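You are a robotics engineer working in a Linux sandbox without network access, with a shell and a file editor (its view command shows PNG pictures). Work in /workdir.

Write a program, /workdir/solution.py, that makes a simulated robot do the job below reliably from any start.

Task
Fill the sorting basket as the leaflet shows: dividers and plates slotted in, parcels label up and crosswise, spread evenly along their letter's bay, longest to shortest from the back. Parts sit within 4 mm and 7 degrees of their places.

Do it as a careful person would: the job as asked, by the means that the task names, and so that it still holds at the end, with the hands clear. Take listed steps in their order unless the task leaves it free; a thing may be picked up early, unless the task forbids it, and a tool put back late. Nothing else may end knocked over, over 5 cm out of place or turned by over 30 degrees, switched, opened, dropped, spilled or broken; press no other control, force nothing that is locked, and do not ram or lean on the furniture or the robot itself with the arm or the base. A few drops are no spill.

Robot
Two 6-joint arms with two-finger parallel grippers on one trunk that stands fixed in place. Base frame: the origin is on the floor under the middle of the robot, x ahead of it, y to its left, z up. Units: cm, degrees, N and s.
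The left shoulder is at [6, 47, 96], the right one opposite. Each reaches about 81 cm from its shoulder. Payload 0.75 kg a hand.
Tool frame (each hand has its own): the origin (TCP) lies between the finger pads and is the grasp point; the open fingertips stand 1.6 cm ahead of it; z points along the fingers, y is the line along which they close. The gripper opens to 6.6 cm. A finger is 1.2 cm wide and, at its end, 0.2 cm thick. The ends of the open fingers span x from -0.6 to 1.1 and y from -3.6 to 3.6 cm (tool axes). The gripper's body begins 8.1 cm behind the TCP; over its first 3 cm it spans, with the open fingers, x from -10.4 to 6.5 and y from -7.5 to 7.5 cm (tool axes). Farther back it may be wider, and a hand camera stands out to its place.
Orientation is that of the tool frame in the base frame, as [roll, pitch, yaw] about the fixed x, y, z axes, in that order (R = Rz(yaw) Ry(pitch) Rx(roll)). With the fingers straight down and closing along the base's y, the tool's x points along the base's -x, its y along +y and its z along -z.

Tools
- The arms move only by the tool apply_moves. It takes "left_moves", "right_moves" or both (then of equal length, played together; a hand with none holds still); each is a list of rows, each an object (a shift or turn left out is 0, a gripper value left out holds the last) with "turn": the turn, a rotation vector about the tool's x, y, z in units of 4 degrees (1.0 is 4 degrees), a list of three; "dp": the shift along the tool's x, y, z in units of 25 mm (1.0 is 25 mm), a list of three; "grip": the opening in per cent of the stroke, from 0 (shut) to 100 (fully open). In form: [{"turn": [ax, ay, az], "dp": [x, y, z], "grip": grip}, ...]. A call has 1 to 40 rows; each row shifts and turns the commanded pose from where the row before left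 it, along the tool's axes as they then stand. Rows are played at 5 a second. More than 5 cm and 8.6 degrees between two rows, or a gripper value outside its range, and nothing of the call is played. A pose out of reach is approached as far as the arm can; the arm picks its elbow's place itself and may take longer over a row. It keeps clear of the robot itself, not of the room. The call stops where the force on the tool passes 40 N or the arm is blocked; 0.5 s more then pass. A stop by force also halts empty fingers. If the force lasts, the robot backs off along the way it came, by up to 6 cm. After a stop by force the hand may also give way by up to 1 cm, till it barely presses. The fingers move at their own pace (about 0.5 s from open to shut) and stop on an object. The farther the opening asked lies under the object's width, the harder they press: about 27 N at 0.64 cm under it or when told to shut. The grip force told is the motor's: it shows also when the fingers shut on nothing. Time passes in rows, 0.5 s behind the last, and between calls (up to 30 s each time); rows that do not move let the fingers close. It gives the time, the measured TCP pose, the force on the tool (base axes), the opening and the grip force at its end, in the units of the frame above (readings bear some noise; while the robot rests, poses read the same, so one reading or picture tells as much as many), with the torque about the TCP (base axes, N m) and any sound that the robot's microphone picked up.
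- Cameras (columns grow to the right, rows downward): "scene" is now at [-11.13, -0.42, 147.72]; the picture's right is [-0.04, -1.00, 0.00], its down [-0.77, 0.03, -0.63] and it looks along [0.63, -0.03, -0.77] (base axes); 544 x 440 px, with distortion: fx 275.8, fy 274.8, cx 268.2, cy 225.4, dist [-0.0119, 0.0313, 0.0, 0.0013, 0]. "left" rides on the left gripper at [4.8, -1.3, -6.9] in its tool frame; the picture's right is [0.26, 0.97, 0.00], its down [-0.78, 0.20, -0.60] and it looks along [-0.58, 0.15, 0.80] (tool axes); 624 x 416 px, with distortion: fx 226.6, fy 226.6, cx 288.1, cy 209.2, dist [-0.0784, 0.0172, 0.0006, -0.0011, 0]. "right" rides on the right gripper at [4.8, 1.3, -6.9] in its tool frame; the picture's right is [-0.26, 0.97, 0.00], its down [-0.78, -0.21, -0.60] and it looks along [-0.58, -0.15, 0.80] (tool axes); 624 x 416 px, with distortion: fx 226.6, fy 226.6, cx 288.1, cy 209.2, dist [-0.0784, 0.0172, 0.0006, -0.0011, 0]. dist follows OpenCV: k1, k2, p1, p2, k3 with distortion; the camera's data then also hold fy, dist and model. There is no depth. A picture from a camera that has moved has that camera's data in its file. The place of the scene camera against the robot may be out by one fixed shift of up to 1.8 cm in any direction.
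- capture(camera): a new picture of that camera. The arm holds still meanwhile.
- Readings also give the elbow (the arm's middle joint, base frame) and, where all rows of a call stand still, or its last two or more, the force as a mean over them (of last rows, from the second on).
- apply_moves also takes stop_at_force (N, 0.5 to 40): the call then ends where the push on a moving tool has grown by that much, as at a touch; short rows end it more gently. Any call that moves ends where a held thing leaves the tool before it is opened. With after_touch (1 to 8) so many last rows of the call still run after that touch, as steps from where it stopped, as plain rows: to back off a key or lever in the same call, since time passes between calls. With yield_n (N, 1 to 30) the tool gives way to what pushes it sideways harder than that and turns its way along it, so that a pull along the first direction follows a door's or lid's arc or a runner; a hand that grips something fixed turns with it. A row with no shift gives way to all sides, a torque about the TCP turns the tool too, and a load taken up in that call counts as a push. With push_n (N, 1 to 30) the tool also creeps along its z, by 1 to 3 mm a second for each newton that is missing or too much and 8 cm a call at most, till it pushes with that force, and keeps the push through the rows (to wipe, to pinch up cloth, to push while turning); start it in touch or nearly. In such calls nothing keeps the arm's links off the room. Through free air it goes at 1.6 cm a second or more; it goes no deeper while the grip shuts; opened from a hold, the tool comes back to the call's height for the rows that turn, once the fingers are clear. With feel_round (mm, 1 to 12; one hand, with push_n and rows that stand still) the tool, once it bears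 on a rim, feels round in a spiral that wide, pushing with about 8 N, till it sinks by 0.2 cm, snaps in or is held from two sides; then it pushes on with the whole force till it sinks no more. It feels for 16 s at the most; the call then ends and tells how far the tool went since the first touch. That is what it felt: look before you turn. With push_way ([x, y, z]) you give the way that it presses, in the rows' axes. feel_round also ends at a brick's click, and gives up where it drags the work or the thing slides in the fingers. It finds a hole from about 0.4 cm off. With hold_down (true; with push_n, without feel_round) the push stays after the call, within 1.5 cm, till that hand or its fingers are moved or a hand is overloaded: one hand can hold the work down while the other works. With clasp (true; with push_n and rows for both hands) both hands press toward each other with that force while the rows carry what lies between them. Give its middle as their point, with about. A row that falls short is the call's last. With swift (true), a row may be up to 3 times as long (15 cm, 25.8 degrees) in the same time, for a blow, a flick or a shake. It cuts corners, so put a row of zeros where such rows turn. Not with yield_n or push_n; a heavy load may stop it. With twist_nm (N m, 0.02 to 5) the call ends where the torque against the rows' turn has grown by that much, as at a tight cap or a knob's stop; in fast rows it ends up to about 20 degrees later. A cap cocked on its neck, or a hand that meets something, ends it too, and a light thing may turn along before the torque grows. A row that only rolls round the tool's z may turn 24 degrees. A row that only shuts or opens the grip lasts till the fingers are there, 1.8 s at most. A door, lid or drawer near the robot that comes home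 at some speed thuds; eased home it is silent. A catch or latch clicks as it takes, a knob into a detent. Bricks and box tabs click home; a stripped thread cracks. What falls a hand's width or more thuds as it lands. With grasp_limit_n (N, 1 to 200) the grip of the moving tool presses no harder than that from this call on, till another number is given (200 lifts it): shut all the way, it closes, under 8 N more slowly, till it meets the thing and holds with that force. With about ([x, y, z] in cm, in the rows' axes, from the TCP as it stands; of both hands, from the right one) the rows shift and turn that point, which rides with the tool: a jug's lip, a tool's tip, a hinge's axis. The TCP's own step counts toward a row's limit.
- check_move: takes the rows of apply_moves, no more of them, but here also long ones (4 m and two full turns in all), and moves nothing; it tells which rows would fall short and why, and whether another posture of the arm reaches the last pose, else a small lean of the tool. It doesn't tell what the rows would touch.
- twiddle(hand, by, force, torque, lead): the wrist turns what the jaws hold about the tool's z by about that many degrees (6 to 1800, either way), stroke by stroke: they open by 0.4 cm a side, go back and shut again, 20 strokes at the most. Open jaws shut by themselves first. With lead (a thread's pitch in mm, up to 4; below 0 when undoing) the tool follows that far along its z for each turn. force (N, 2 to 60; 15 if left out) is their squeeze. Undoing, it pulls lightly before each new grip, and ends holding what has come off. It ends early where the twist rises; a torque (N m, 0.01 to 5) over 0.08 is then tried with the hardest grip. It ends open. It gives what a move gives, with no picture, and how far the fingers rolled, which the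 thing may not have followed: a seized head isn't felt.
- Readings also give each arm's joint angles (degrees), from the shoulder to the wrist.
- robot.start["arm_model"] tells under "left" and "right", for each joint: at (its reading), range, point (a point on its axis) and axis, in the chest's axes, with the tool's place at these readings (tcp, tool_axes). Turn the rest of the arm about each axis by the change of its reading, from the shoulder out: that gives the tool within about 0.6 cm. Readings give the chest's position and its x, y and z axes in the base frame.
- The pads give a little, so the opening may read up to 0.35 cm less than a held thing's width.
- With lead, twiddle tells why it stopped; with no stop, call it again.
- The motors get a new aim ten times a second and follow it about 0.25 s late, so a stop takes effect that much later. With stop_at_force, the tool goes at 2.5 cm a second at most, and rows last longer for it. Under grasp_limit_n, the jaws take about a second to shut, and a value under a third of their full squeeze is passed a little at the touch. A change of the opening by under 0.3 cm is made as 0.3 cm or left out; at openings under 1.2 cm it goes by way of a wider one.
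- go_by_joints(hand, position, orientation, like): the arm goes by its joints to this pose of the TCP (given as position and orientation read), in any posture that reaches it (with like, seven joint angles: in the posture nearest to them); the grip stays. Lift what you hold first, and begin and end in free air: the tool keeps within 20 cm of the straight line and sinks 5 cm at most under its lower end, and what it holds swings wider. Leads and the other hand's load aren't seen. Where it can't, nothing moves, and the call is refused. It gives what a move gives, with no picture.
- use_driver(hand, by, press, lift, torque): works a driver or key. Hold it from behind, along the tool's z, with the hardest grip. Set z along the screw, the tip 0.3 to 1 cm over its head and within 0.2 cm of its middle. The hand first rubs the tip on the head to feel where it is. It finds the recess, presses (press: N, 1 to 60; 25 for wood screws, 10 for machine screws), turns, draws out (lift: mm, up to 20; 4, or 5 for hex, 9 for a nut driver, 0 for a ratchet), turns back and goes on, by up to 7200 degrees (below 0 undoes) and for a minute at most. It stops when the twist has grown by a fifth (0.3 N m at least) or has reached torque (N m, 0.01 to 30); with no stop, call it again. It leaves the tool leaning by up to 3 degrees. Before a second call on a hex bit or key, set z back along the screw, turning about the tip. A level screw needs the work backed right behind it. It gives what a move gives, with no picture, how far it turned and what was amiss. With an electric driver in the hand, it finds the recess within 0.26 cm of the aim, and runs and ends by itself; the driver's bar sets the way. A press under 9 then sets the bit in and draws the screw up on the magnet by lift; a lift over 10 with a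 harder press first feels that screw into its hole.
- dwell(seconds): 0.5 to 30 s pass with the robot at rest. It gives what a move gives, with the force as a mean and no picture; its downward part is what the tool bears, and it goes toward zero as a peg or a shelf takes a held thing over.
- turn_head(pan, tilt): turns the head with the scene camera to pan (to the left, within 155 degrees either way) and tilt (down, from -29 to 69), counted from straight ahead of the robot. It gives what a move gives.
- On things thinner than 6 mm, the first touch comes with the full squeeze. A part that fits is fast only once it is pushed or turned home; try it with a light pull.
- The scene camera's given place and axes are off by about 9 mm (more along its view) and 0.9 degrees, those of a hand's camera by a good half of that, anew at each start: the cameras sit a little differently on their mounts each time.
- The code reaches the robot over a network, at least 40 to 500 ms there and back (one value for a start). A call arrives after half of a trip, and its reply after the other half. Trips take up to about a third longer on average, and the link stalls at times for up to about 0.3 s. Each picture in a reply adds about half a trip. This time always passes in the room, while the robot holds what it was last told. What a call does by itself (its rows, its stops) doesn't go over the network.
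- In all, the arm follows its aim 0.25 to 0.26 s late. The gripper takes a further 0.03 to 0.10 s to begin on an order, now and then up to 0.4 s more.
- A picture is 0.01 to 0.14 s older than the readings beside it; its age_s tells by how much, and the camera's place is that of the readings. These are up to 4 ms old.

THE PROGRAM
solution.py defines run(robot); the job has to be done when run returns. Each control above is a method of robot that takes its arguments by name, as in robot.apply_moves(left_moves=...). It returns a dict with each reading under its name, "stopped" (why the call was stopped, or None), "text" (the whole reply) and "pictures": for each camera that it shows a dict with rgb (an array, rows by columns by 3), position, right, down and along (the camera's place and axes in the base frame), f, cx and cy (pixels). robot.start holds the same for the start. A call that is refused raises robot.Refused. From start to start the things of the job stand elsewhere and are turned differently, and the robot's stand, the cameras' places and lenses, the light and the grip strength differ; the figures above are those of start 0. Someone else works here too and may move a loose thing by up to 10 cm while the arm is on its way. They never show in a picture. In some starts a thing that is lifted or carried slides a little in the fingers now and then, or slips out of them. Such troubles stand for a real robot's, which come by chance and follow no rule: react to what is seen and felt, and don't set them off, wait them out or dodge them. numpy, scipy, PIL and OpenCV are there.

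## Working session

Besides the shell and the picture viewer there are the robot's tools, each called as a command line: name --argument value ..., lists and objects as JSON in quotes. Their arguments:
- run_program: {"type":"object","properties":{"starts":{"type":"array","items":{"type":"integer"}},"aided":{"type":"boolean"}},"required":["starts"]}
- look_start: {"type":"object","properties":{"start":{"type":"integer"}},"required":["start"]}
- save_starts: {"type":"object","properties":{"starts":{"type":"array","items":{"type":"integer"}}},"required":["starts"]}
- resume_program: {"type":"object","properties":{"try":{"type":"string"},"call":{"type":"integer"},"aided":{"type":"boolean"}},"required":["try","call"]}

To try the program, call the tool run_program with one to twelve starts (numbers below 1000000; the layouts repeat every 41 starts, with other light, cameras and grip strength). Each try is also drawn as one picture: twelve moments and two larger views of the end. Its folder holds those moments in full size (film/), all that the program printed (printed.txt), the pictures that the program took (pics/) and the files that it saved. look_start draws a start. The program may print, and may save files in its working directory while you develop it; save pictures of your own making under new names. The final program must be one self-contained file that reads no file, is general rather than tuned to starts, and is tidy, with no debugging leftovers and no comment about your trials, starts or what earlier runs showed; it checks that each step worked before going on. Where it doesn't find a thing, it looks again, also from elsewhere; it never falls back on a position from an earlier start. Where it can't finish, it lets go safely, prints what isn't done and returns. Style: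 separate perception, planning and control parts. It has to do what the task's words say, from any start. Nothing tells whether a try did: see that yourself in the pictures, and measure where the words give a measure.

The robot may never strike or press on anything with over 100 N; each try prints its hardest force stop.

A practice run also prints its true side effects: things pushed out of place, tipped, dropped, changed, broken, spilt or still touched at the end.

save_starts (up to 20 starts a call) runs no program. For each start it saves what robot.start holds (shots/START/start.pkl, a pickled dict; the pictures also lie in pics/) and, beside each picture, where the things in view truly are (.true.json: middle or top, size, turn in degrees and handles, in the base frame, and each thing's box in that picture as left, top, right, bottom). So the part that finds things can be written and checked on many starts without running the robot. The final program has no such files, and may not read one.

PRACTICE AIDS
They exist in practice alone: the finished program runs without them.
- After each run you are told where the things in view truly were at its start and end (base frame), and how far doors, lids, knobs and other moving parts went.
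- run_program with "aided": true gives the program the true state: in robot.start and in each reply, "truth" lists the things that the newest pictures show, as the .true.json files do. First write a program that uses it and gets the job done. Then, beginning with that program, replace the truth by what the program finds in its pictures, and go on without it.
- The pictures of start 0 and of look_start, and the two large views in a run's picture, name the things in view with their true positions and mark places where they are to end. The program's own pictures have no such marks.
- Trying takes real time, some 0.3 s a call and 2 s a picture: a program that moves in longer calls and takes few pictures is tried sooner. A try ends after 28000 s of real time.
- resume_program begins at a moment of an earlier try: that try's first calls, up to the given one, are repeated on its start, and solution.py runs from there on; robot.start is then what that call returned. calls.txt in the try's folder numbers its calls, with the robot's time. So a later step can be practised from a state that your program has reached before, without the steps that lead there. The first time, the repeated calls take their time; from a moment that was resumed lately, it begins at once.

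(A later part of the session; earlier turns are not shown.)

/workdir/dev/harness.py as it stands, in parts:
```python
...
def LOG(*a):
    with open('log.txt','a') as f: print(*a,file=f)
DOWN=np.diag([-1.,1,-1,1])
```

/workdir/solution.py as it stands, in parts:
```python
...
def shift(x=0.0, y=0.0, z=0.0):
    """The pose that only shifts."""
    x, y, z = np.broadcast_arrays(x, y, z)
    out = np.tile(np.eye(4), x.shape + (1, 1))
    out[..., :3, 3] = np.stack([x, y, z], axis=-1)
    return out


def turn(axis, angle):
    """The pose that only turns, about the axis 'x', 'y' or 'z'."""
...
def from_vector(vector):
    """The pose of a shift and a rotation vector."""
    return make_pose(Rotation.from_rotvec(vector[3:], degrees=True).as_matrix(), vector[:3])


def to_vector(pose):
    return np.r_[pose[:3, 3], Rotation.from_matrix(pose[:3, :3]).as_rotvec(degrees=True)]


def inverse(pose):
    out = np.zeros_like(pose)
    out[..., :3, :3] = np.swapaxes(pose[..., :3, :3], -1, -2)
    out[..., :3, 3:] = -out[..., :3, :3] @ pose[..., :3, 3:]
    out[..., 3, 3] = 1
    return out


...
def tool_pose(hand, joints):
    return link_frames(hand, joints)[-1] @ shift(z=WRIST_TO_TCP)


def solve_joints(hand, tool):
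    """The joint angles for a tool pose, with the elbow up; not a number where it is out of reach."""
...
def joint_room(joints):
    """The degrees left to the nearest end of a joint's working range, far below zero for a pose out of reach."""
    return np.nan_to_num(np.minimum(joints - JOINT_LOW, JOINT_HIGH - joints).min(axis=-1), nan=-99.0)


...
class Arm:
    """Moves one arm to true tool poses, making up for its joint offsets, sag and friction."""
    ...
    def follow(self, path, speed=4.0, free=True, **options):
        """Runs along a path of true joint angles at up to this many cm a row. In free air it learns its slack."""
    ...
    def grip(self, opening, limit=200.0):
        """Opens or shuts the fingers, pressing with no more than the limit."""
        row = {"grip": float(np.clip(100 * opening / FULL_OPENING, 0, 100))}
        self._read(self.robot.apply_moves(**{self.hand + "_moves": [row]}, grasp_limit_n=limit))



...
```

```bash
cd /workdir && cat src/40*.py src/42*.py src/60*.py
```

```text
# ======================================================================================================================
# Perception: pictures and outlines
# ======================================================================================================================

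class View:
    """A picture together with the pose of the camera that took it."""

    def __init__(self, picture, hand=None, opening=0.0):
        self.rgb = np.asarray(picture["rgb"])
        self.focal = np.array([picture["f"], picture.get("fy", picture["f"])])
        self.middle = np.array([picture["cx"], picture["cy"]])
        self.lens = np.asarray(picture.get("dist", np.zeros(5)), float)
        axes = Rotation.from_matrix(np.column_stack([picture["right"], picture["down"], picture["along"]]))
        self.told_pose = self.pose = make_pose(axes.as_matrix(), picture["position"])
        self.hand, self.opening = hand, opening
        self.tool = None
        self.free = np.ones(self.rgb.shape[:2], np.uint8)

    @property
    def matrix(self):
        return np.array([[self.focal[0], 0, self.middle[0]], [0, self.focal[1], self.middle[1]], [0, 0, 1]])

    def flatten(self, points):
        """Where points of the room fall in an ideal camera of focal length 1."""
        local = apply(inverse(self.pose), points)
        return local[..., :2] / np.maximum(local[..., 2:], 1e-3)

    def project(self, points):
        x, y = np.moveaxis(np.clip(self.flatten(points), -5, 5), -1, 0)
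        k1, k2, p1, p2, k3 = self.lens
        r2 = np.minimum(x * x + y * y, 4.0)
        gain = 1 + r2 * (k1 + r2 * (k2 + r2 * k3))
        bent = np.stack([x * gain + 2 * p1 * x * y + p2 * (r2 + 2 * x * x),
                         y * gain + 2 * p2 * x * y + p1 * (r2 + 2 * y * y)], axis=-1)
        return bent * self.focal + self.middle

    def on_level(self, pixels, z):
        """Where the rays through these pixels meet a level plane."""
        flat = cv2.undistortPointsIter(np.asarray(pixels, float).reshape(-1, 1, 2), self.matrix, self.lens, None, None,
                                       (cv2.TERM_CRITERIA_COUNT, 20, 0))[:, 0]
        rays = np.column_stack([flat, np.ones(len(flat))]) @ self.pose[:3, :3].T
        return self.pose[:3, 3] + rays * ((z - self.pose[2, 3]) / np.minimum(rays[:, 2], -1e-3))[:, None]

    def cover(self, points, margin=0):
        """The pixels that the hull of these points covers."""
        mask = np.zeros(self.free.shape, np.uint8)
        ahead = points[apply(inverse(self.pose), points)[:, 2] > 0.3]
        if len(ahead) > 2:
            hull = cv2.convexHull(np.round(self.project(ahead) * 8).astype(np.int32))
            cv2.fillConvexPoly(mask, hull, 1, shift=3)
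            if margin:
                cv2.polylines(mask, [hull], True, 1, thickness=2 * margin, shift=3)
        return mask

    def mask_fingers(self):
        points = finger_points(self.opening)
        self.free = np.ones_like(self.free)
        for finger in np.split(points, 2):
            self.free[self.cover(apply(self.tool, finger), margin=5) > 0] = 0


def sample(image, pixels):
    """The values of a one-channel image at these pixels, and 0 outside it."""
    flat = pixels.reshape(-1, 2)
    values = ndimage.map_coordinates(image, (flat[:, 1], flat[:, 0]), order=1, output=np.float32)
    return values.reshape(pixels.shape[:-1])


def smoothed(view, sigma):
    return cv2.GaussianBlur(view.rgb.astype(np.float32), (0, 0), sigma)


def redness(view, sigma=0.8):
    """About 1 on the basket and 0 on everything else."""
    red, green, blue = cv2.split(smoothed(view, sigma))
    return np.clip(((red - green) / (red + green + 8) - 0.12) / 0.16, 0, 1) * (blue < red)


def outline_samples(view, points, count):
    """Points of the room that lie evenly round the outline of a hull, with the outward directions in the picture."""
    flat = view.flatten(points)
    order = cv2.convexHull((flat * 1000).astype(np.float32), returnPoints=False)[:, 0]
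    order = np.r_[order, order[0]]
    along = np.r_[0, np.cumsum(np.linalg.norm(np.diff(flat[order], axis=0), axis=1) + 1e-9)]
    stations = (np.arange(count) + 0.5) / count * along[-1]
    here, ahead = (np.column_stack([np.interp(stations + lead, along, axis) for axis in points[order].T])
                   for lead in (0, along[-1] * 1e-4))
    tangent = unit(view.project(ahead) - view.project(here) + 1e-12)
    return here, np.column_stack([tangent[:, 1], -tangent[:, 0]])


def find_edges(view, evidence, points, reach, count):
    """Looks across a hull's outline for the step in the evidence. Gives points, normals, edge pixels and contrasts."""
    here, normals = outline_samples(view, points, count)
    pixels = view.project(here)
    scale = view.focal[0] / np.linalg.norm(here - view.pose[:3, 3], axis=1)
    offsets = np.maximum(reach * scale, 3.0)[:, None] * np.linspace(-1, 1, 25)
    lines = pixels[:, None] + offsets[..., None] * normals[:, None]
    seen = sample(view.free, lines) > 0.99
    values = np.where(seen, sample(evidence, lines) - 0.5, 0)
    step = np.argmax(np.cumsum(values, axis=1) - 0.002 * abs(np.arange(25) - 12), axis=1).clip(0, 23)
    rows, inside = np.arange(count), np.arange(25) <= step[:, None]
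    before, after = values[rows, step], values[rows, step + 1]
    share = np.clip(before / np.maximum(before - after, 1e-6), 0, 1)
    found = offsets[rows, step] + share * (offsets[:, 1] - offsets[:, 0])
    contrast = np.minimum((values * inside).sum(1) / (step + 1), -(values * ~inside).sum(1) / (24 - step)) * 2
    visible = seen[:, 8:17].all(axis=1)
    contrast = np.where(seen[rows, step] & seen[rows, step + 1] & (step > 0) & (step < 23), contrast.clip(0, 1), 0)
    return here[visible], normals[visible], (pixels + found[:, None] * normals)[visible], contrast[visible]


@dataclass
class Fit:
    pose: np.ndarray
    agreement: float  # the share of the visible outline that lies on an edge
    seen: float  # the share of the outline that is visible


def fit_outline(views, evidences, shape, pose, doubt, reaches=(1.0, 0.6, 0.4, 0.3, 0.3), frame=np.eye(4), count=60):
    """Moves a convex shape until its outline lies on the edges of the evidence in all views.

    The doubt tells how far it may plausibly shift along and turn about the axes of the frame.
    """
    centre = make_pose(frame[:3, :3], pose[:3, 3])
    doubt, change = np.asarray(doubt, float), np.zeros(6)

    def moved(vector):
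        return centre @ from_vector(vector * doubt) @ inverse(centre) @ pose

    for reach in reaches:
        now = moved(change)
        nudged = np.array([now] + [moved(change + 1e-3 * axis) for axis in np.eye(6)]) @ inverse(now)
        gaps, slopes, weights = [], [], []
        for view, evidence in zip(views, evidences):
            here, normals, edges, contrast = find_edges(view, evidence, apply(now, shape), reach, count)
            size = np.linalg.norm(here - view.pose[:3, 3], axis=1) / view.focal[0]
            gap = ((edges - view.project(apply(nudged, here))) * normals).sum(axis=-1) * size
            gaps.append(gap[0])
            slopes.append((gap[0] - gap[1:]).T / 1e-3)
            weights.append(contrast / (0.12 ** 2 + size ** 2))
        gap, slope, weight = np.concatenate(gaps), np.vstack(slopes), np.concatenate(weights)
        step = np.zeros(6)
        for _ in range(4):
            robust = weight / (1 + ((gap - slope @ step) / (0.4 * reach)) ** 2) / 4
            step = np.linalg.solve((slope.T * robust) @ slope + np.eye(6), (slope.T * robust) @ gap - change)
        change = change + step
    on_edge = (weight > 0) * np.exp(-((gap - slope @ step) / 0.2) ** 2)
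    return Fit(moved(change), on_edge.mean() if len(gap) else 0.0, len(gap) / (count * len(views)))


# ======================================================================================================================
# Perception: the basket, and the calibration that its floor of holes gives
# ======================================================================================================================

def spot_basket(view):
    """The rough pose of the basket in a picture of the whole table, or None."""
    mask = cv2.morphologyEx((redness(view) > 0.5).astype(np.uint8), cv2.MORPH_CLOSE, np.ones((3, 3), np.uint8))
    labels, count = ndimage.label(cv2.morphologyEx(mask, cv2.MORPH_OPEN, np.ones((5, 5), np.uint8)))
    if not count:
        return None
    pixels = np.argwhere(labels == 1 + np.argmax(np.bincount(labels.ravel())[1:]))[:, ::-1]
    x, y, _ = view.on_level(pixels, BASKET_FLOOR + 5).mean(axis=0)
    evidence = cv2.GaussianBlur(cv2.morphologyEx(mask, cv2.MORPH_CLOSE, np.ones((7, 7))).astype(np.float32), (0, 0), 1)
    fits = [fit_outline([view], [evidence], BASKET_SHAPE, flat_pose(x, y, BASKET_FLOOR, yaw), (5, 5, 1, 1, 1, 20),
                        reaches=(6, 5, 4, 3, 2, 2)) for yaw in (0, -25, 25)]
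    best = max(fits, key=lambda fit: fit.agreement)
    return flat_pose(*best.pose[:2, 3], BASKET_FLOOR, yaw_of(best.pose)) if best.agreement > 0.12 else None


def find_holes(view):
    """The pixels of small dark spots on red, and how spot-like each pixel is."""
    red = view.rgb[..., 0].astype(np.float32)
    wide = cv2.GaussianBlur(red, (0, 0), 2.5)
    spot = (wide - cv2.GaussianBlur(red, (0, 0), 0.9)) / (wide + 5)
    peaks = (spot == ndimage.maximum_filter(spot, 3)) & (spot > 0.025) & (redness(view, 3.0) > 0.4)
    y, x = np.array(np.nonzero(peaks[2:-2, 2:-2])) + 2
    dx, dy = (spot[y, x + 1] - spot[y, x - 1]) / 2, (spot[y + 1, x] - spot[y - 1, x]) / 2
    xx, yy = spot[y, x + 1] + spot[y, x - 1] - 2 * spot[y, x], spot[y + 1, x] + spot[y - 1, x] - 2 * spot[y, x]
    xy = (spot[y + 1, x + 1] + spot[y - 1, x - 1] - spot[y + 1, x - 1] - spot[y - 1, x + 1]) / 4
    det = np.maximum(xx * yy - xy ** 2, 1e-12)
    is_round = det > 0.12 * (xx + yy) ** 2
    return np.column_stack([x - (yy * dx - xy * dy) / det, y - (xx * dy - xy * dx) / det])[is_round], spot


def grow_lattice(places):
    """Numbers the points that form the floor's lattice, from its densest spot outward. Gives numbers and points."""
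    tree = cKDTree(places)
    spacing, neighbours = tree.query(places, 7)
    regular = np.nonzero((spacing[:, 1] > 0.62) & (spacing[:, 6] < 1.15))[0]
    if len(regular) < 8:
        return None
    seed = regular[np.argmax(cKDTree(places[regular]).query_ball_point(places[regular], 2.5, return_length=True))]
    near = regular[np.linalg.norm(places[regular] - places[seed], axis=1) < 2.5]
    links = (places[neighbours[near, 1:]] - places[near, None]) @ [1, 1j]
    yaw = np.degrees(np.angle(-np.exp(6j * np.angle(links)).sum())) / 6
    numbers = np.column_stack(grid(np.arange(-29, 30), np.arange(-77, 78)))
    numbers = numbers[numbers.sum(axis=1) % 2 == 0]
    ideal = numbers * HOLE_STEP
    expected = places[seed] + ideal @ turn("z", yaw)[:2, :2].T
    for radius, slack in ((1.7, 0.3), (3, 0.2), (4.5, 0.12), (7, 0.12), (10, 0.12), (14, 0.12), (20, 0.12), (40, 0.12),
                          (40, 0.1)):
        gap, nearest = tree.query(expected)
        matched = (gap < slack) & (np.linalg.norm(ideal, axis=1) < radius)
        if matched.sum() < 8:
            return None
        if radius < 4:
            rows = np.column_stack([ideal, np.ones(len(ideal))])
            expected = rows @ np.linalg.lstsq(rows[matched], places[nearest[matched]], rcond=None)[0]
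        else:
            warp = cv2.findHomography(ideal[matched], places[nearest[matched]], 0)[0]
            if warp is None:
                return None
            expected = cv2.perspectiveTransform(ideal[None], warp)[0]
    return numbers, expected, matched, nearest, places[seed]


@dataclass
class FloorSighting:
    view: View
    camera: np.ndarray  # the camera's pose in the basket frame
    middle: np.ndarray  # of the holes that were seen
    holes: int
    lead: float  # by how many holes this numbering beats the next best


def sight_floor(view, basket, doubt):
    """Finds the camera's pose over the basket from the holes in its floor, or None. The basket's pose is a guess."""
    pixels, spot = find_holes(view)
    if len(pixels) < 40:
        return None
    places = apply(inverse(basket), view.on_level(pixels, BASKET_FLOOR))[:, :2]
    near = (abs(places) < FLOOR_HALF + doubt).all(axis=1)
    pixels, places = pixels[near], places[near]
    lattice = grow_lattice(places) if len(places) > 40 else None
    if lattice is None:
        return None
    numbers, expected, matched, nearest, seed = lattice
    # A lattice place beside a hole that shows plain red lies in the blank patch or beyond the last row.
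    beside = ~matched & (cKDTree(expected[matched]).query(expected)[0] < 1.0)
    at = view.project(apply(basket, np.column_stack([expected, np.zeros(len(expected))])))
    plain = beside & (sample(redness(view, 2.0), at) > 0.9) & (abs(sample(spot, at)) < 0.012)
    steps = np.ceil(doubt / HOLE_STEP).astype(int) + 2
    shifts = np.column_stack(grid(*[np.arange(-n, n + 1) for n in steps])) + np.round(seed / HOLE_STEP).astype(int)
    shifts = shifts[shifts.sum(axis=1) % 2 == 0]
    scores = (is_hole(numbers[matched] + shifts[:, None]).sum(axis=1) - is_hole(numbers[plain] + shifts[:, None]).sum(1)
              - 2 * np.linalg.norm(shifts * HOLE_STEP - seed, axis=1) / doubt)
    second, best = np.argsort(scores)[-2:]
    used = matched & is_hole(numbers + shifts[best])
    holes = np.column_stack([(numbers[used] + shifts[best]) * HOLE_STEP, np.zeros(used.sum())])
    if len(holes) < 40:
        return None
    guess = inverse(view.pose) @ basket
    _, spin, offset = cv2.solvePnP(holes, pixels[nearest[used]], view.matrix, view.lens,
                                   cv2.Rodrigues(guess[:3, :3])[0], guess[:3, 3:].copy(), useExtrinsicGuess=True)
    camera = inverse(make_pose(cv2.Rodrigues(spin)[0], offset[:, 0]))
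    return FloorSighting(view, camera, holes.mean(axis=0), len(holes), scores[best] - scores[second])


class Calibration:
    """The joint offsets and camera mounts of both arms, fitted to sightings of the basket's floor."""

    DOUBT = np.array([2.0] * 6 + [0.5, 0.5, 1.0] + [0.5] * 3)

    def __init__(self, start):
        self.told_mount = {hand: inverse(read_tool(start, hand)) @ View(start["pictures"][hand]).pose for hand in HANDS}
        self.errors = {hand: np.zeros(12) for hand in HANDS}
        self.sightings, self.baskets = [], []

    def offsets(self, hand):
        return self.errors[hand][:6]

    def mount(self, hand):
        return self.told_mount[hand] @ from_vector(self.errors[hand][6:])

    def _reading(self, view):
        return solve_joints(view.hand, view.told_pose @ inverse(self.told_mount[view.hand]))

    def correct(self, view):
        """Gives a hand camera's view its true pose."""
        view.tool = tool_pose(view.hand, self._reading(view) + self.offsets(view.hand))
        view.pose = view.tool @ self.mount(view.hand)
        view.mask_fingers()
        return view

    def new_basket_place(self, guess):
        """The sightings that follow show the basket at another place."""
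        self.baskets.append(np.r_[guess[:2, 3], yaw_of(guess)])

    def add(self, sighting):
        """Refits with one more sighting. Gives the basket's pose, or None if the sighting does not fit the rest."""
        self.sightings.append((sighting, len(self.baskets) - 1))
        start = np.concatenate([self.errors[hand] for hand in HANDS] + self.baskets)
        groups = {hand: [(s, place) for s, place in self.sightings if s.view.hand == hand] for hand in HANDS}
        readings = {hand: np.array([self._reading(s.view) for s, _ in groups[hand]]) for hand in HANDS}

        def misfit(values):
            places, out = values[24:].reshape(-1, 3), []
            baskets = flat_pose(places[:, 0], places[:, 1], BASKET_FLOOR, places[:, 2])
            for hand, errors in zip(HANDS, (values[:12], values[12:24])):
                out.append(errors / self.DOUBT)
                if groups[hand]:
                    sightings, numbers = zip(*groups[hand])
                    cameras = tool_pose(hand, readings[hand] + errors[:6]) @ self.told_mount[hand]
                    seen = cameras @ from_vector(errors[6:]) @ inverse(np.array([s.camera for s in sightings]))
                    middles = shift(*np.array([s.middle for s in sightings]).T)
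                    off = inverse(baskets[list(numbers)] @ middles) @ seen @ middles
                    tilt_doubt = np.array([0.1 + 30 / s.holes for s in sightings])
                    spin = np.degrees(off[:, [2, 0, 1], [1, 2, 0]]) / tilt_doubt[:, None]
                    out += [off[:, :3, 3].ravel() / 0.06, spin.ravel()]
            return np.concatenate(out + [(values[24:] - start[24:]) / 20])

        result = least_squares(misfit, start, method="lm")
        if abs(result.fun).max() > 5:
            self.sightings.pop()
            return None
        self.errors = dict(zip(HANDS, (result.x[:12], result.x[12:24])))
        self.baskets = list(result.x[24:].reshape(-1, 3))
        return flat_pose(*self.baskets[-1][:2], BASKET_FLOOR, self.baskets[-1][2])


# ======================================================================================================================
# Control: one arm
# ======================================================================================================================

class Slack:
    """Learns how far each joint rests from its command: it sags under weight and trails by its friction."""

    # For each joint: a constant part, a part for each kg cm of weight, the trail, and the trail for each kg cm.
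    TYPICAL = np.array([(0, 0, 0.12, 0), (0, 0.0095, 0.1, 0.006), (0, 0.009, 0.4, 0), (0, 0.04, 0.2, 0),
                        (0, 0.03, 0.2, 0), (0, 0, 0.2, 0)])
    SPREAD = np.array([(0.05, 0, 0.1, 0), (0.2, 0.002, 0.2, 0.002), (0.2, 0.004, 0.2, 0.002), (0.1, 0.02, 0.1, 0.01),
                       (0.15, 0.02, 0.1, 0.01), (0.05, 0, 0.1, 0)])
    SCATTER = np.array([0.13, 0.2, 0.3, 0.2, 0.22, 0.22])

    def __init__(self, hand):
        self.hand = hand
        self.weights = self.TYPICAL.copy()
        self.doubt = np.array([np.diag(row ** 2) for row in self.SPREAD])

    def _terms(self, joints, direction):
        moment = gravity_moments(self.hand, joints)
        return np.stack([np.ones_like(moment), moment, -direction + 0 * moment, -direction * abs(moment)], axis=-1)

    def predict(self, joints, direction=0.0):
        """Reading minus command, for joints that move in these directions; 0 stands for a joint that stays."""
        return (self._terms(joints, direction) * self.weights).sum(axis=-1)

    def learn(self, joints, direction, seen):
        for joint, terms in enumerate(self._terms(joints, direction)):
            if direction[joint]:
                self.doubt[joint, 0, 0] += 0.02 ** 2
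                spread = self.doubt[joint] @ terms
                gain = spread / (terms @ spread + self.SCATTER[joint] ** 2)
                self.weights[joint] += gain * np.clip(seen[joint] - terms @ self.weights[joint], -0.8, 0.8)
                self.doubt[joint] -= np.outer(gain, spread)


class Arm:
    """Moves one arm to true tool poses, making up for its joint offsets, sag and friction."""

    def __init__(self, robot, hand):
        self.robot, self.hand = robot, hand
        self.offsets = np.zeros(6)
        self.slack = Slack(hand)
        self._read(robot.start)
        self.command = self.reading - self.slack.predict(self.reading)

    def _read(self, reply):
        self.reading = solve_joints(self.hand, read_tool(reply, self.hand))
        self.opening = reply[self.hand + "_width"]
        self.reply = reply

    @property
    def joints(self):
        return self.reading + self.offsets

    @property
    def tool(self):
        return tool_pose(self.hand, self.joints)

    def _send(self, commands, **options):
        """Plays joint commands as rows. Tells whether they ran to their end."""
        poses = tool_pose(self.hand, np.vstack([self.command, commands]))
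        rows = []
        for a, b in zip(poses, poses[1:]):
            stops = [a, *blend(a, b, 4.9, 8.5)]
            for step in (to_vector(inverse(c) @ d) for c, d in zip(stops, stops[1:])):
                rows.append({"dp": (step[:3] / 2.5).tolist(), "turn": (step[3:] / 4).tolist()})
        for first in range(0, len(rows), 40):
            self._read(self.robot.apply_moves(**{self.hand + "_moves": rows[first:first + 40]}, **options))
            if self.reply["stopped"]:
                self.command = self.reading - self.slack.predict(self.reading)
                return False
        self.command = commands[-1]
        return True

    def follow(self, path, speed=4.0, free=True, **options):
        """Runs along a path of true joint angles at up to this many cm a row. In free air it learns its slack."""
        start = self.reading
        path = np.vstack([start, np.atleast_2d(path) - self.offsets])
        reach = np.r_[0, np.cumsum(np.linalg.norm(np.diff(path, axis=0) * JOINT_LEVER, axis=1) + 1e-9)]
        easing = [speed / 2] if reach[-1] > speed else []
        steps = easing + [speed] * int(np.ceil(max(reach[-1] / speed - 1, 0))) + easing + [speed / 4]
        stations = np.cumsum(steps) / sum(steps) * reach[-1]
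        aims = np.column_stack([np.interp(stations, reach, column) for column in path.T])
        direction, reached, directions = np.zeros(6), start, []
        for aim in aims:
            moves = (abs(aim - reached) > 0.1) | ((aim - reached) * direction > 0)
            direction, reached = np.where(moves, np.sign(aim - reached), direction), np.where(moves, aim, reached)
            directions.append(direction)
        if not self._send(aims - self.slack.predict(aims, np.array(directions)), **options):
            return False
        if free:
            last_stretch = aims[-1] - np.vstack([start, aims])[-4:][0]
            self.slack.learn(self.reading, direction * (last_stretch * direction > 0.7), self.reading - self.command)
        return True

    def line(self, goal, speed=2.0, **options):
        """Moves the tool straight to a pose."""
        path = solve_joints(self.hand, blend(self.tool, goal))
        if np.isnan(path).any():
            raise Trouble(f"the {self.hand} arm cannot reach there")
        return self.follow(path, speed, **options)

    def settle(self, goal, tolerance, point=(0, 0, 0), tries=8):
        """Corrects the pose until a point of the tool is within the tolerances (x, y, z and the turns about them).

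        Every command lands with some scatter, so only the joints that are worth it are moved.
        """
        def error(joints):
            tool = tool_pose(self.hand, joints)
            place = apply(goal, [point])[0] - apply(tool, [point])[0]
            return np.r_[place, to_vector(goal @ inverse(tool))[3:]] / tolerance

        choices = [np.array(choice, bool) for choice in itertools.product((0, 1), repeat=6)][1:]
        for _ in range(tries):
            wrong = error(self.joints)
            if max(np.hypot(*wrong[:2]), *abs(wrong[2:])) < 1:
                return True
            effect = np.column_stack([(wrong - error(self.joints + 0.1 * axis)) / 0.1 for axis in np.eye(6)])
            scatter = ((effect * Slack.SCATTER) ** 2).sum(axis=0)
            steps = np.zeros((len(choices), 6))
            for step, choice in zip(steps, choices):
                part = effect[:, choice]
                step[choice] = np.linalg.solve(part.T @ part + 0.1 * np.eye(choice.sum()), part.T @ wrong)
            step = steps[np.argmin(((steps @ effect.T - wrong) ** 2).sum(axis=1) + 0.5 * (steps != 0) @ scatter)]
            before, direction = self.reading, np.sign(step)
            if not self._send([before + step - self.slack.predict(before, direction)]):
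                break
            self.slack.learn(self.reading, direction, self.reading - self.command)
        return False

    def grip(self, opening, limit=200.0):
        """Opens or shuts the fingers, pressing with no more than the limit."""
        row = {"grip": float(np.clip(100 * opening / FULL_OPENING, 0, 100))}
        self._read(self.robot.apply_moves(**{self.hand + "_moves": [row]}, grasp_limit_n=limit))
```

```bash
cd /workdir && cat dev/lib.py dev/harness.py dev/e5.py dev/t1.py dev/truth.py mont.py; ls start0/pics shots/0 shots/0/pics; ls runs/007_start31 | head -80
```

```text
import glob,pickle,sys,time
sys.path.insert(0,'/workdir');sys.path.insert(0,'/workdir/dev')
exec(compile(''.join(open(f).read() for f in sorted(glob.glob('/workdir/src/*.py'))),'/workdir/tmp/all.py','exec'))
open('/workdir/tmp/all.py','w').write(''.join(open(f).read() for f in sorted(glob.glob('/workdir/src/*.py'))))
np.set_printoptions(precision=2,suppress=True,linewidth=220)
from mont import mont
from truth import truth
def load(f): return pickle.load(open(f,'rb'))

# ---- dev harness
import pickle, time
np.set_printoptions(precision=2,suppress=True,linewidth=220)
def LOG(*a):
    with open('log.txt','a') as f: print(*a,file=f)
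DOWN=np.diag([-1.,1,-1,1])
def run(robot):
    rng=np.random.default_rng(1);D=[]
    for h in HANDS:
        a=Arm(robot,h);s=SIDE[h];t0=time.time();E=[]
        send=a._send
        def spy(c,**k):
            r=send(c,**k);D.append((h,a.command.copy(),a.reading.copy(),len(c)));E.append((a.tool-T)[:3,3]);return r
        a._send=spy
        def out(n): LOG(h[0],n,' '.join(str(e) for e in E));E.clear()
        n=0
        while n<9:
            T=shift(rng.uniform(35,52),s*rng.uniform(0,25),rng.uniform(99,104))@turn('y',-rng.uniform(0,30))@turn('x',-s*rng.uniform(-5,20))@turn('z',rng.choice([0,90,-90]))@DOWN
            q=solve_joints(h,T)
            if joint_room(q)<3: continue
            n+=1
            a.follow(q);out('go')
            T=shift(z=-4)@T;a.line(T,1.5);a.settle(T,[.1,.1,.2,1,1,.7]);out('down')
            T=shift(z=-.6)@T;a.line(T,1.0);out('short')
        LOG(a.slack.weights*[1,100,1,100],time.time()-t0)
        a.follow(solve_joints(h,shift(30,s*45,108)@DOWN))
    pickle.dump(D,open('D.pkl','wb'))
exec(open('/workdir/dev/lib.py').read())
for s in range(40):
    T,b=truth(s);v=View(load(f'shots/{s}/start.pkl')['pictures']['scene']);B=spot_basket(v)
    print(s,None if B is None else np.r_[B[:2,3]-b,yaw_of(B)].round(1),end='; ')
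print()
st=load('shots/31/start.pkl');C=Calibration(st);B=spot_basket(View(st['pictures']['scene']));C.new_basket_place(B);n={'left':0,'right':0}
for f in sorted(glob.glob('runs/005_start31/b*.pkl'))[::3]+sorted(glob.glob('runs/006_start31/k*.pkl'))[::2]:
    d=load(f);h=d['cam'];v=C.correct(View(d['pictures'][h],h,d[h+'_width']));t=time.time()
    s=sight_floor(v,B,5 if n[h]<2 else 1.5);t1=time.time()
    if s is None: print(f[-7:],h,None);continue
    e=to_vector(inverse(B)@v.pose@inverse(s.camera))
    r=C.add(s) if s.lead>4 else None
    if r is not None: B=r;n[h]+=1
    print(f[-7:],h[0],s.holes,round(s.lead,1),e,r is not None,B[:2,3],'%.2f %.2f'%(t1-t,time.time()-t1))
print(C.errors,C.baskets)
import json,glob,numpy as np
def truth(s):
    out={}
    for f in sorted(glob.glob(f'shots/{s}/**/*.true.json',recursive=True)):
        for x in json.load(open(f))['things']:
            n=x['name']
            if 'divider' in n: n='divider%d'%round(x['centre'][1])
            out[n]=x
    if 'sorting basket' in out: b=np.array(out['sorting basket']['centre'][:2])
    else: b=np.array(out['blue letter plate']['centre'][:2])-[3.8,-27.5]
    return out,b
import sys,cv2,numpy as np
def mont(files,out,cols=2,scale=1.0,gain=1.0):
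    ims=[cv2.imread(f) if isinstance(f,str) else f for f in files]
    h=max(i.shape[0] for i in ims); w=max(i.shape[1] for i in ims)
    rows=(len(ims)+cols-1)//cols
    M=np.zeros((rows*h,cols*w,3),np.uint8)
    for k,i in enumerate(ims):
        M[(k//cols)*h:(k//cols)*h+i.shape[0],(k%cols)*w:(k%cols)*w+i.shape[1]]=i
    if scale!=1: M=cv2.resize(M,None,fx=scale,fy=scale,interpolation=cv2.INTER_CUBIC if scale>1 else cv2.INTER_AREA)
    if gain!=1: M=(255*(M/255.)**(1/gain)).astype(np.uint8)
    cv2.imwrite(out,M)
if __name__=='__main__':
    mont(sys.argv[5:],sys.argv[1],int(sys.argv[2]),float(sys.argv[3]),float(sys.argv[4]))
shots/0:
pics
start.pkl

shots/0/pics:
000_left.json
000_left.png
000_left.true.json
000_right.json
000_right.png
000_right.true.json
000_scene.json
000_scene.png
000_scene.true.json

start0/pics:
000_left.json
000_left.png
000_right.json
000_right.png
000_scene.json
000_scene.png
calls.txt
film
film.png
leaf00.pkl
leaf00.png
leaf01.pkl
leaf01.png
leaf02.pkl
leaf02.png
leaf03.pkl
leaf03.png
leaf04.pkl
leaf04.png
leaf05.pkl
leaf05.png
leaf06.pkl
leaf06.png
leaf07.pkl
leaf07.png
log.txt
pics
pl0.pkl
pl0.png
pl1.pkl
pl1.png
pl2.pkl
pl2.png
pl3.pkl
pl3.png
pl4.pkl
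pl4.png
pl5.pkl
pl5.png
pr0.pkl
pr0.png
pr1.pkl
pr1.png
pr2.pkl
pr2.png
pr3.pkl
pr3.png
pr4.pkl
pr4.png
pr5.pkl
pr5.png
pr6.pkl
pr6.png
pr7.pkl
pr7.png
pr8.pkl
pr8.png
pr9.pkl
pr9.png
printed.txt
s0.pkl
s0.png
solution.py
```

View /workdir/start0/pics/000_scene.png

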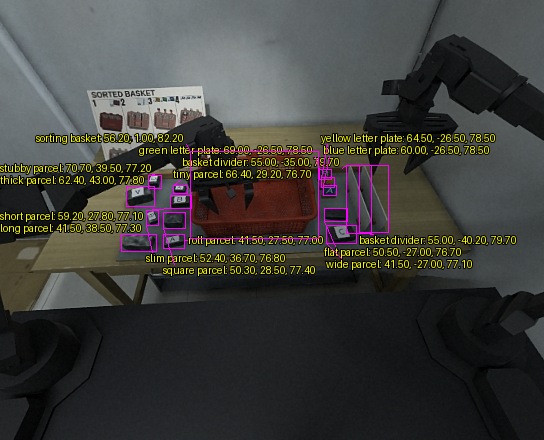

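```bash
cd /workdir && python3 mont.py tmp/a.png 3 1 1.4 runs/007_start31/pl[0-5].png && python3 mont.py tmp/b.png 3 1 1.4 runs/007_start31/pr[0-8].png
```

```text
(no output)
```

View /workdir/tmp/a.png

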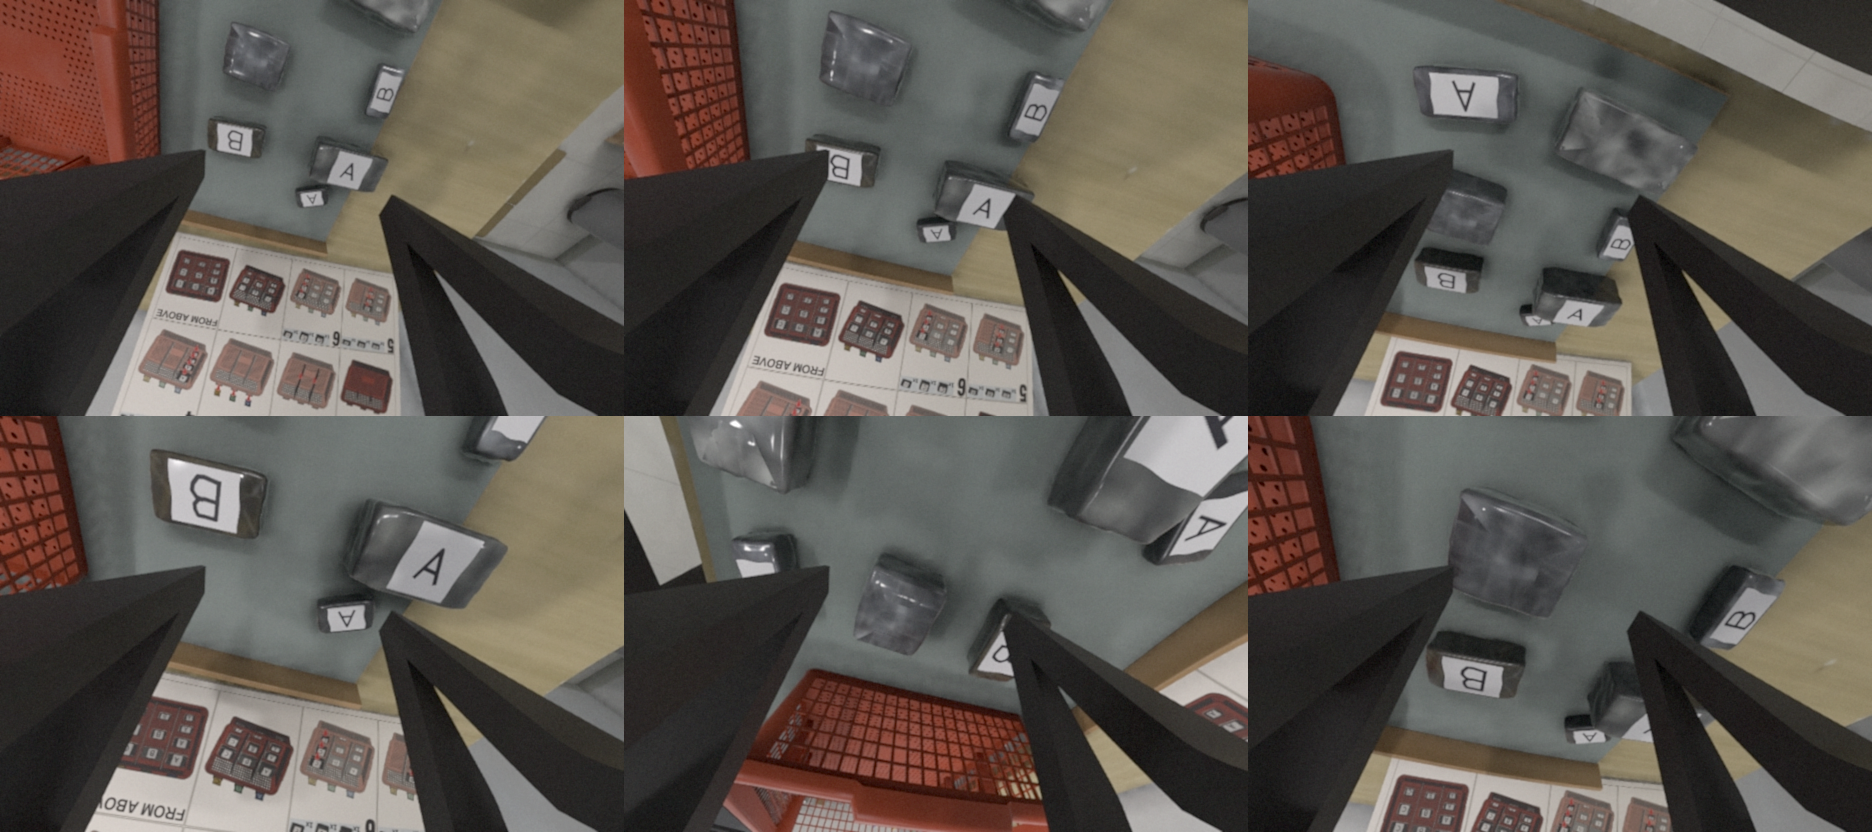

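View /workdir/tmp/b.png

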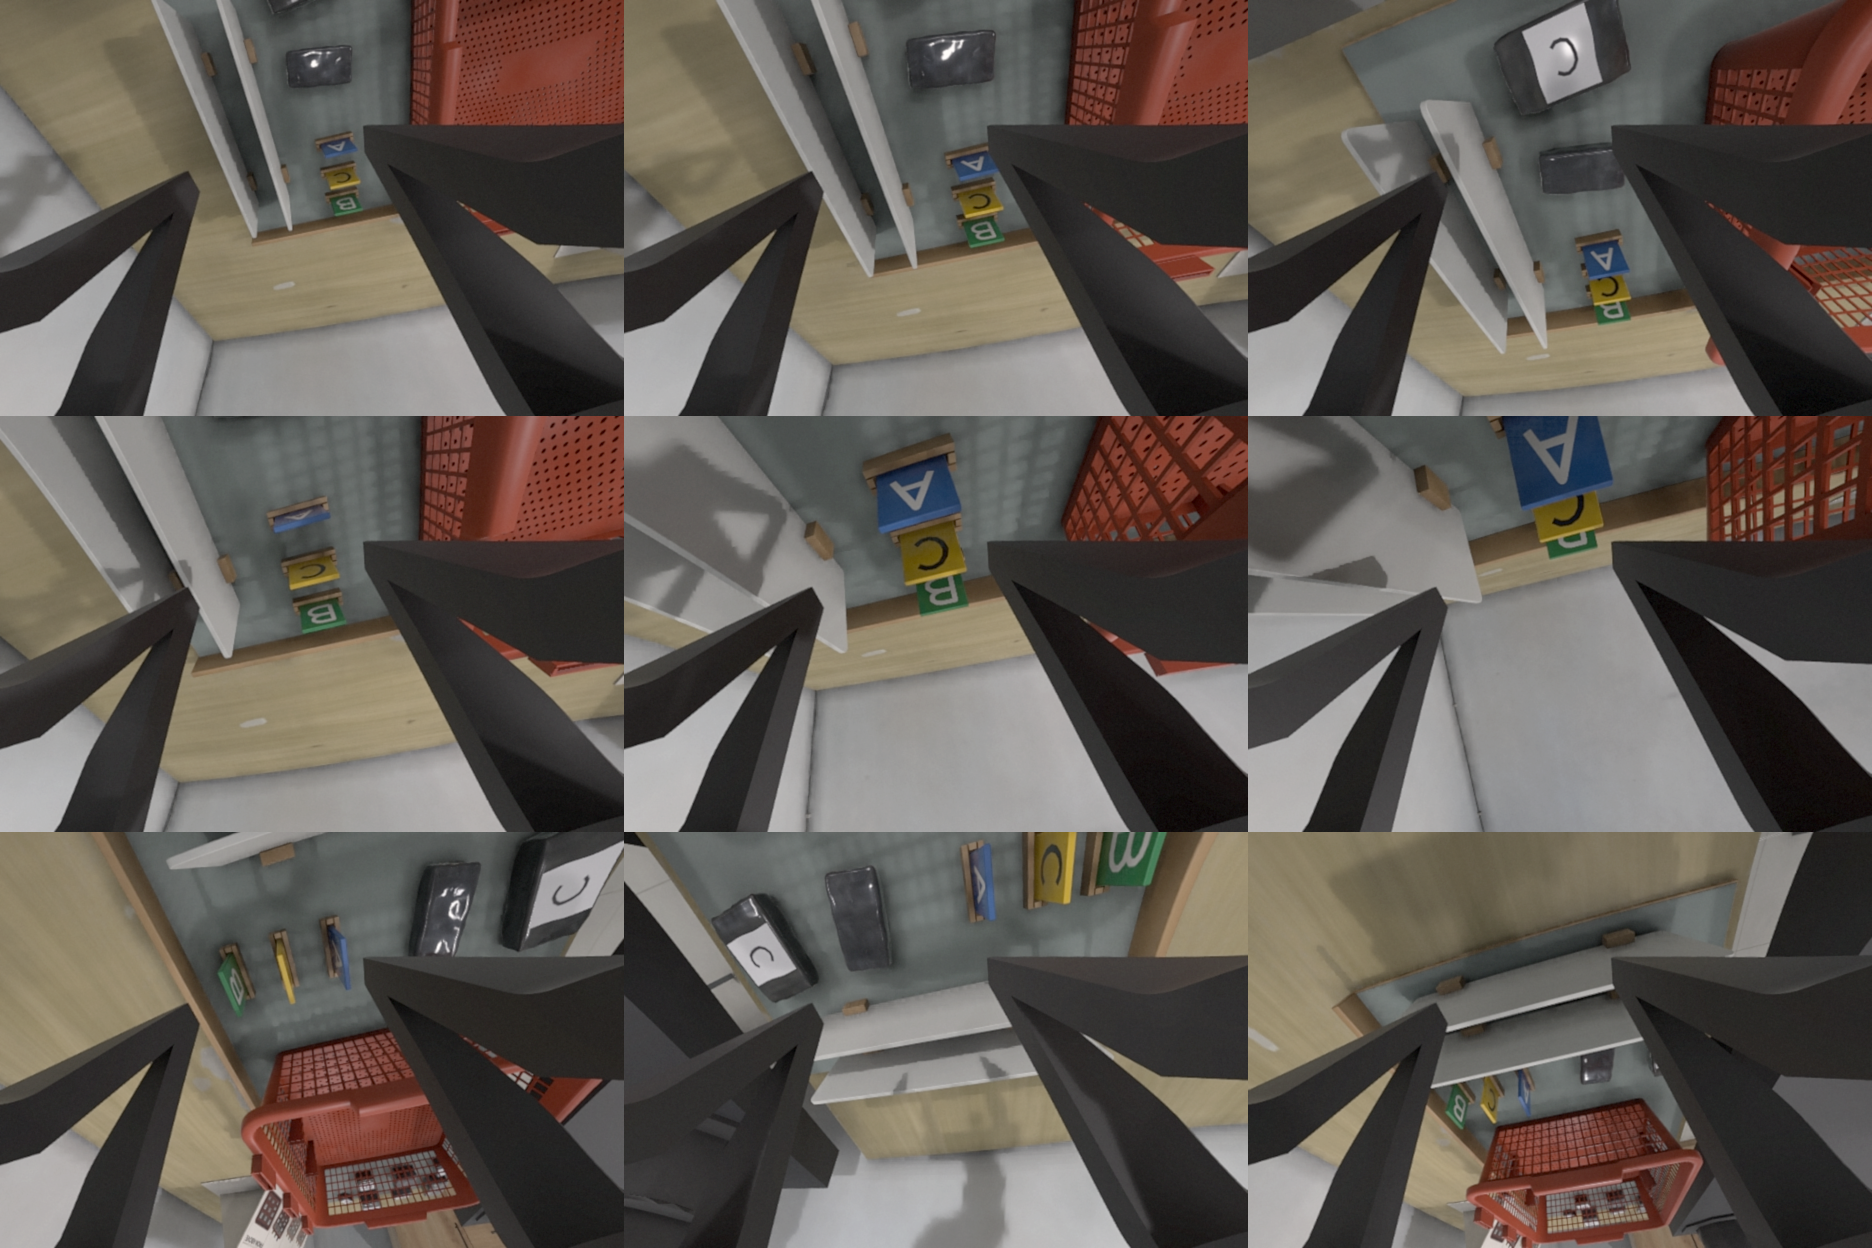

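```bash
cd /workdir && cat > dev/e7.py <<'EOF'
def rows_to(a,b,n):
    v=to_vector(inverse(a)@b)/n
    P=[a@from_vector(v*k) for k in range(n+1)]
    return [{"dp":(s[:3]/2.5).tolist(),"turn":(s[3:]/4).tolist()} for s in (to_vector(inverse(c)@d) for c,d in zip(P,P[1:]))]
def run(robot):
    L,R=Arm(robot,'left'),Arm(robot,'right')
    R.follow(solve_joints('right',shift(30,-45,112)@DOWN))
    TL=shift(40,0,108)@turn('x',90)@turn('z',90)   # z -> -y, x up
    LOG(TL,solve_joints('left',TL))
    L.follow(solve_joints('left',TL));L.grip(4.5)
    TL=tool_pose('left',L.command)
    for name,rel in [('cross',turn('y',180)@turn('z',90)),('par0',turn('x',180)),('par2',shift(x=2)@turn('x',180)),('par3',shift(x=3)@turn('x',180)),('par4',shift(x=4)@turn('x',180))]:
        G=TL@rel
        q=solve_joints('right',G@shift(z=-12));LOG(name,q)
        if joint_room(q)<0:
            G=G@turn('z',180);q=solve_joints('right',G@shift(z=-12));LOG(q)
        R.follow(q)
        r=robot.check_move(right_moves=rows_to(tool_pose('right',R.command),G@shift(z=3),15))
        LOG(name,r['text'][:900])
EOF
cat src/10*.py src/20*.py src/60*.py dev/harness.py dev/e7.py > solution.py
```

```text
(no output)
```

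run_program --starts '[31]' --aided true

```text
start 31: the program ran to its end; ended at 20 s after 13 calls; force stops 0; side effects: none; picture: runs/012_start31/film.png
truly, at the start (base frame, cm): basket divider middle [40.0, -35.0, 79.7], turned -90.0 degrees; basket divider middle [40.0, -40.2, 79.7], turned -90.0 degrees; blue letter plate middle [45.0, -26.5, 78.5], turned -90.0 degrees; green letter plate middle [54.0, -26.5, 78.5], turned -90.0 degrees; yellow letter plate middle [49.5, -26.5, 78.5], turned -90.0 degrees; thick parcel middle [43.5, 41.8, 77.8], turned 93.0 degrees; flat parcel middle [35.5, -27.0, 76.7], turned -98.0 degrees; roll parcel middle [26.5, 27.5, 77.0], turned -78.0 degrees; tiny parcel middle [49.8, 39.4, 76.7], turned -65.0 degrees; long parcel middle [26.5, 38.5, 77.3], turned -95.0 degrees; short parcel middle [44.2, 27.8, 77.1], turned -86.0 degrees; slim parcel middle [34.6, 42.6, 76.8], turned -174.0 degrees; wide parcel middle [26.5, -27.0, 77.1], turned -83.0 degrees; square parcel middle [35.3, 28.5, 77.4], turned -94.0 degrees; stubby parcel middle [61.7, 14.2, 76.4], turned -50.0 degrees; sorting basket middle [41.2, 1.0, 82.2], turned -90.0 degrees
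truly, at the end (base frame, cm): basket divider middle [40.0, -35.0, 79.7], turned -90.0 degrees; basket divider middle [40.0, -40.2, 79.7], turned -90.0 degrees; blue letter plate middle [45.0, -26.5, 78.5], turned -90.0 degrees; green letter plate middle [54.0, -26.5, 78.5], turned -90.0 degrees; yellow letter plate middle [49.5, -26.5, 78.5], turned -90.0 degrees; thick parcel middle [43.5, 41.8, 77.8], turned 93.0 degrees; flat parcel middle [35.5, -27.0, 76.7], turned -98.0 degrees; roll parcel middle [26.5, 27.5, 77.0], turned -78.0 degrees; tiny parcel middle [49.8, 39.4, 76.7], turned -65.0 degrees; long parcel middle [26.5, 38.5, 77.3], turned -95.0 degrees; short parcel middle [44.2, 27.8, 77.1], turned -86.0 degrees; slim parcel middle [34.6, 42.6, 76.8], turned -174.0 degrees; wide parcel middle [26.5, -27.0, 77.1], turned -83.0 degrees; square parcel middle [35.3, 28.5, 77.4], turned -94.0 degrees; stubby parcel middle [61.7, 14.2, 76.4], turned -50.0 degrees; sorting basket middle [41.2, 1.0, 82.2], turned -90.0 degrees
```

```bash
cd /workdir && cat $(ls -d runs/* | tail -1)/log.txt
```

```text
[[  0.  -1.   0.  40.]
 [  0.   0.  -1.   0.]
 [  1.   0.   0. 108.]
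 [  0.   0.   0.   1.]] [ 38.47  21.86  95.15 109.84  56.34  56.93]
cross [ 24.19   9.53 108.26 100.33  68.35 -30.45]
cross every row is in reach
par0 [ 24.19   9.53 108.26 100.33  68.35  59.55]
par0 every row is in reach
par2 [ 24.28   7.86 106.32  98.94  67.66  63.37]
par2 every row is in reach
par3 [ 24.33   7.11 105.26  98.22  67.35  65.3 ]
par3 every row is in reach
par4 [ 24.37   6.42 104.15  97.48  67.06  67.25]
par4 every row is in reach
```

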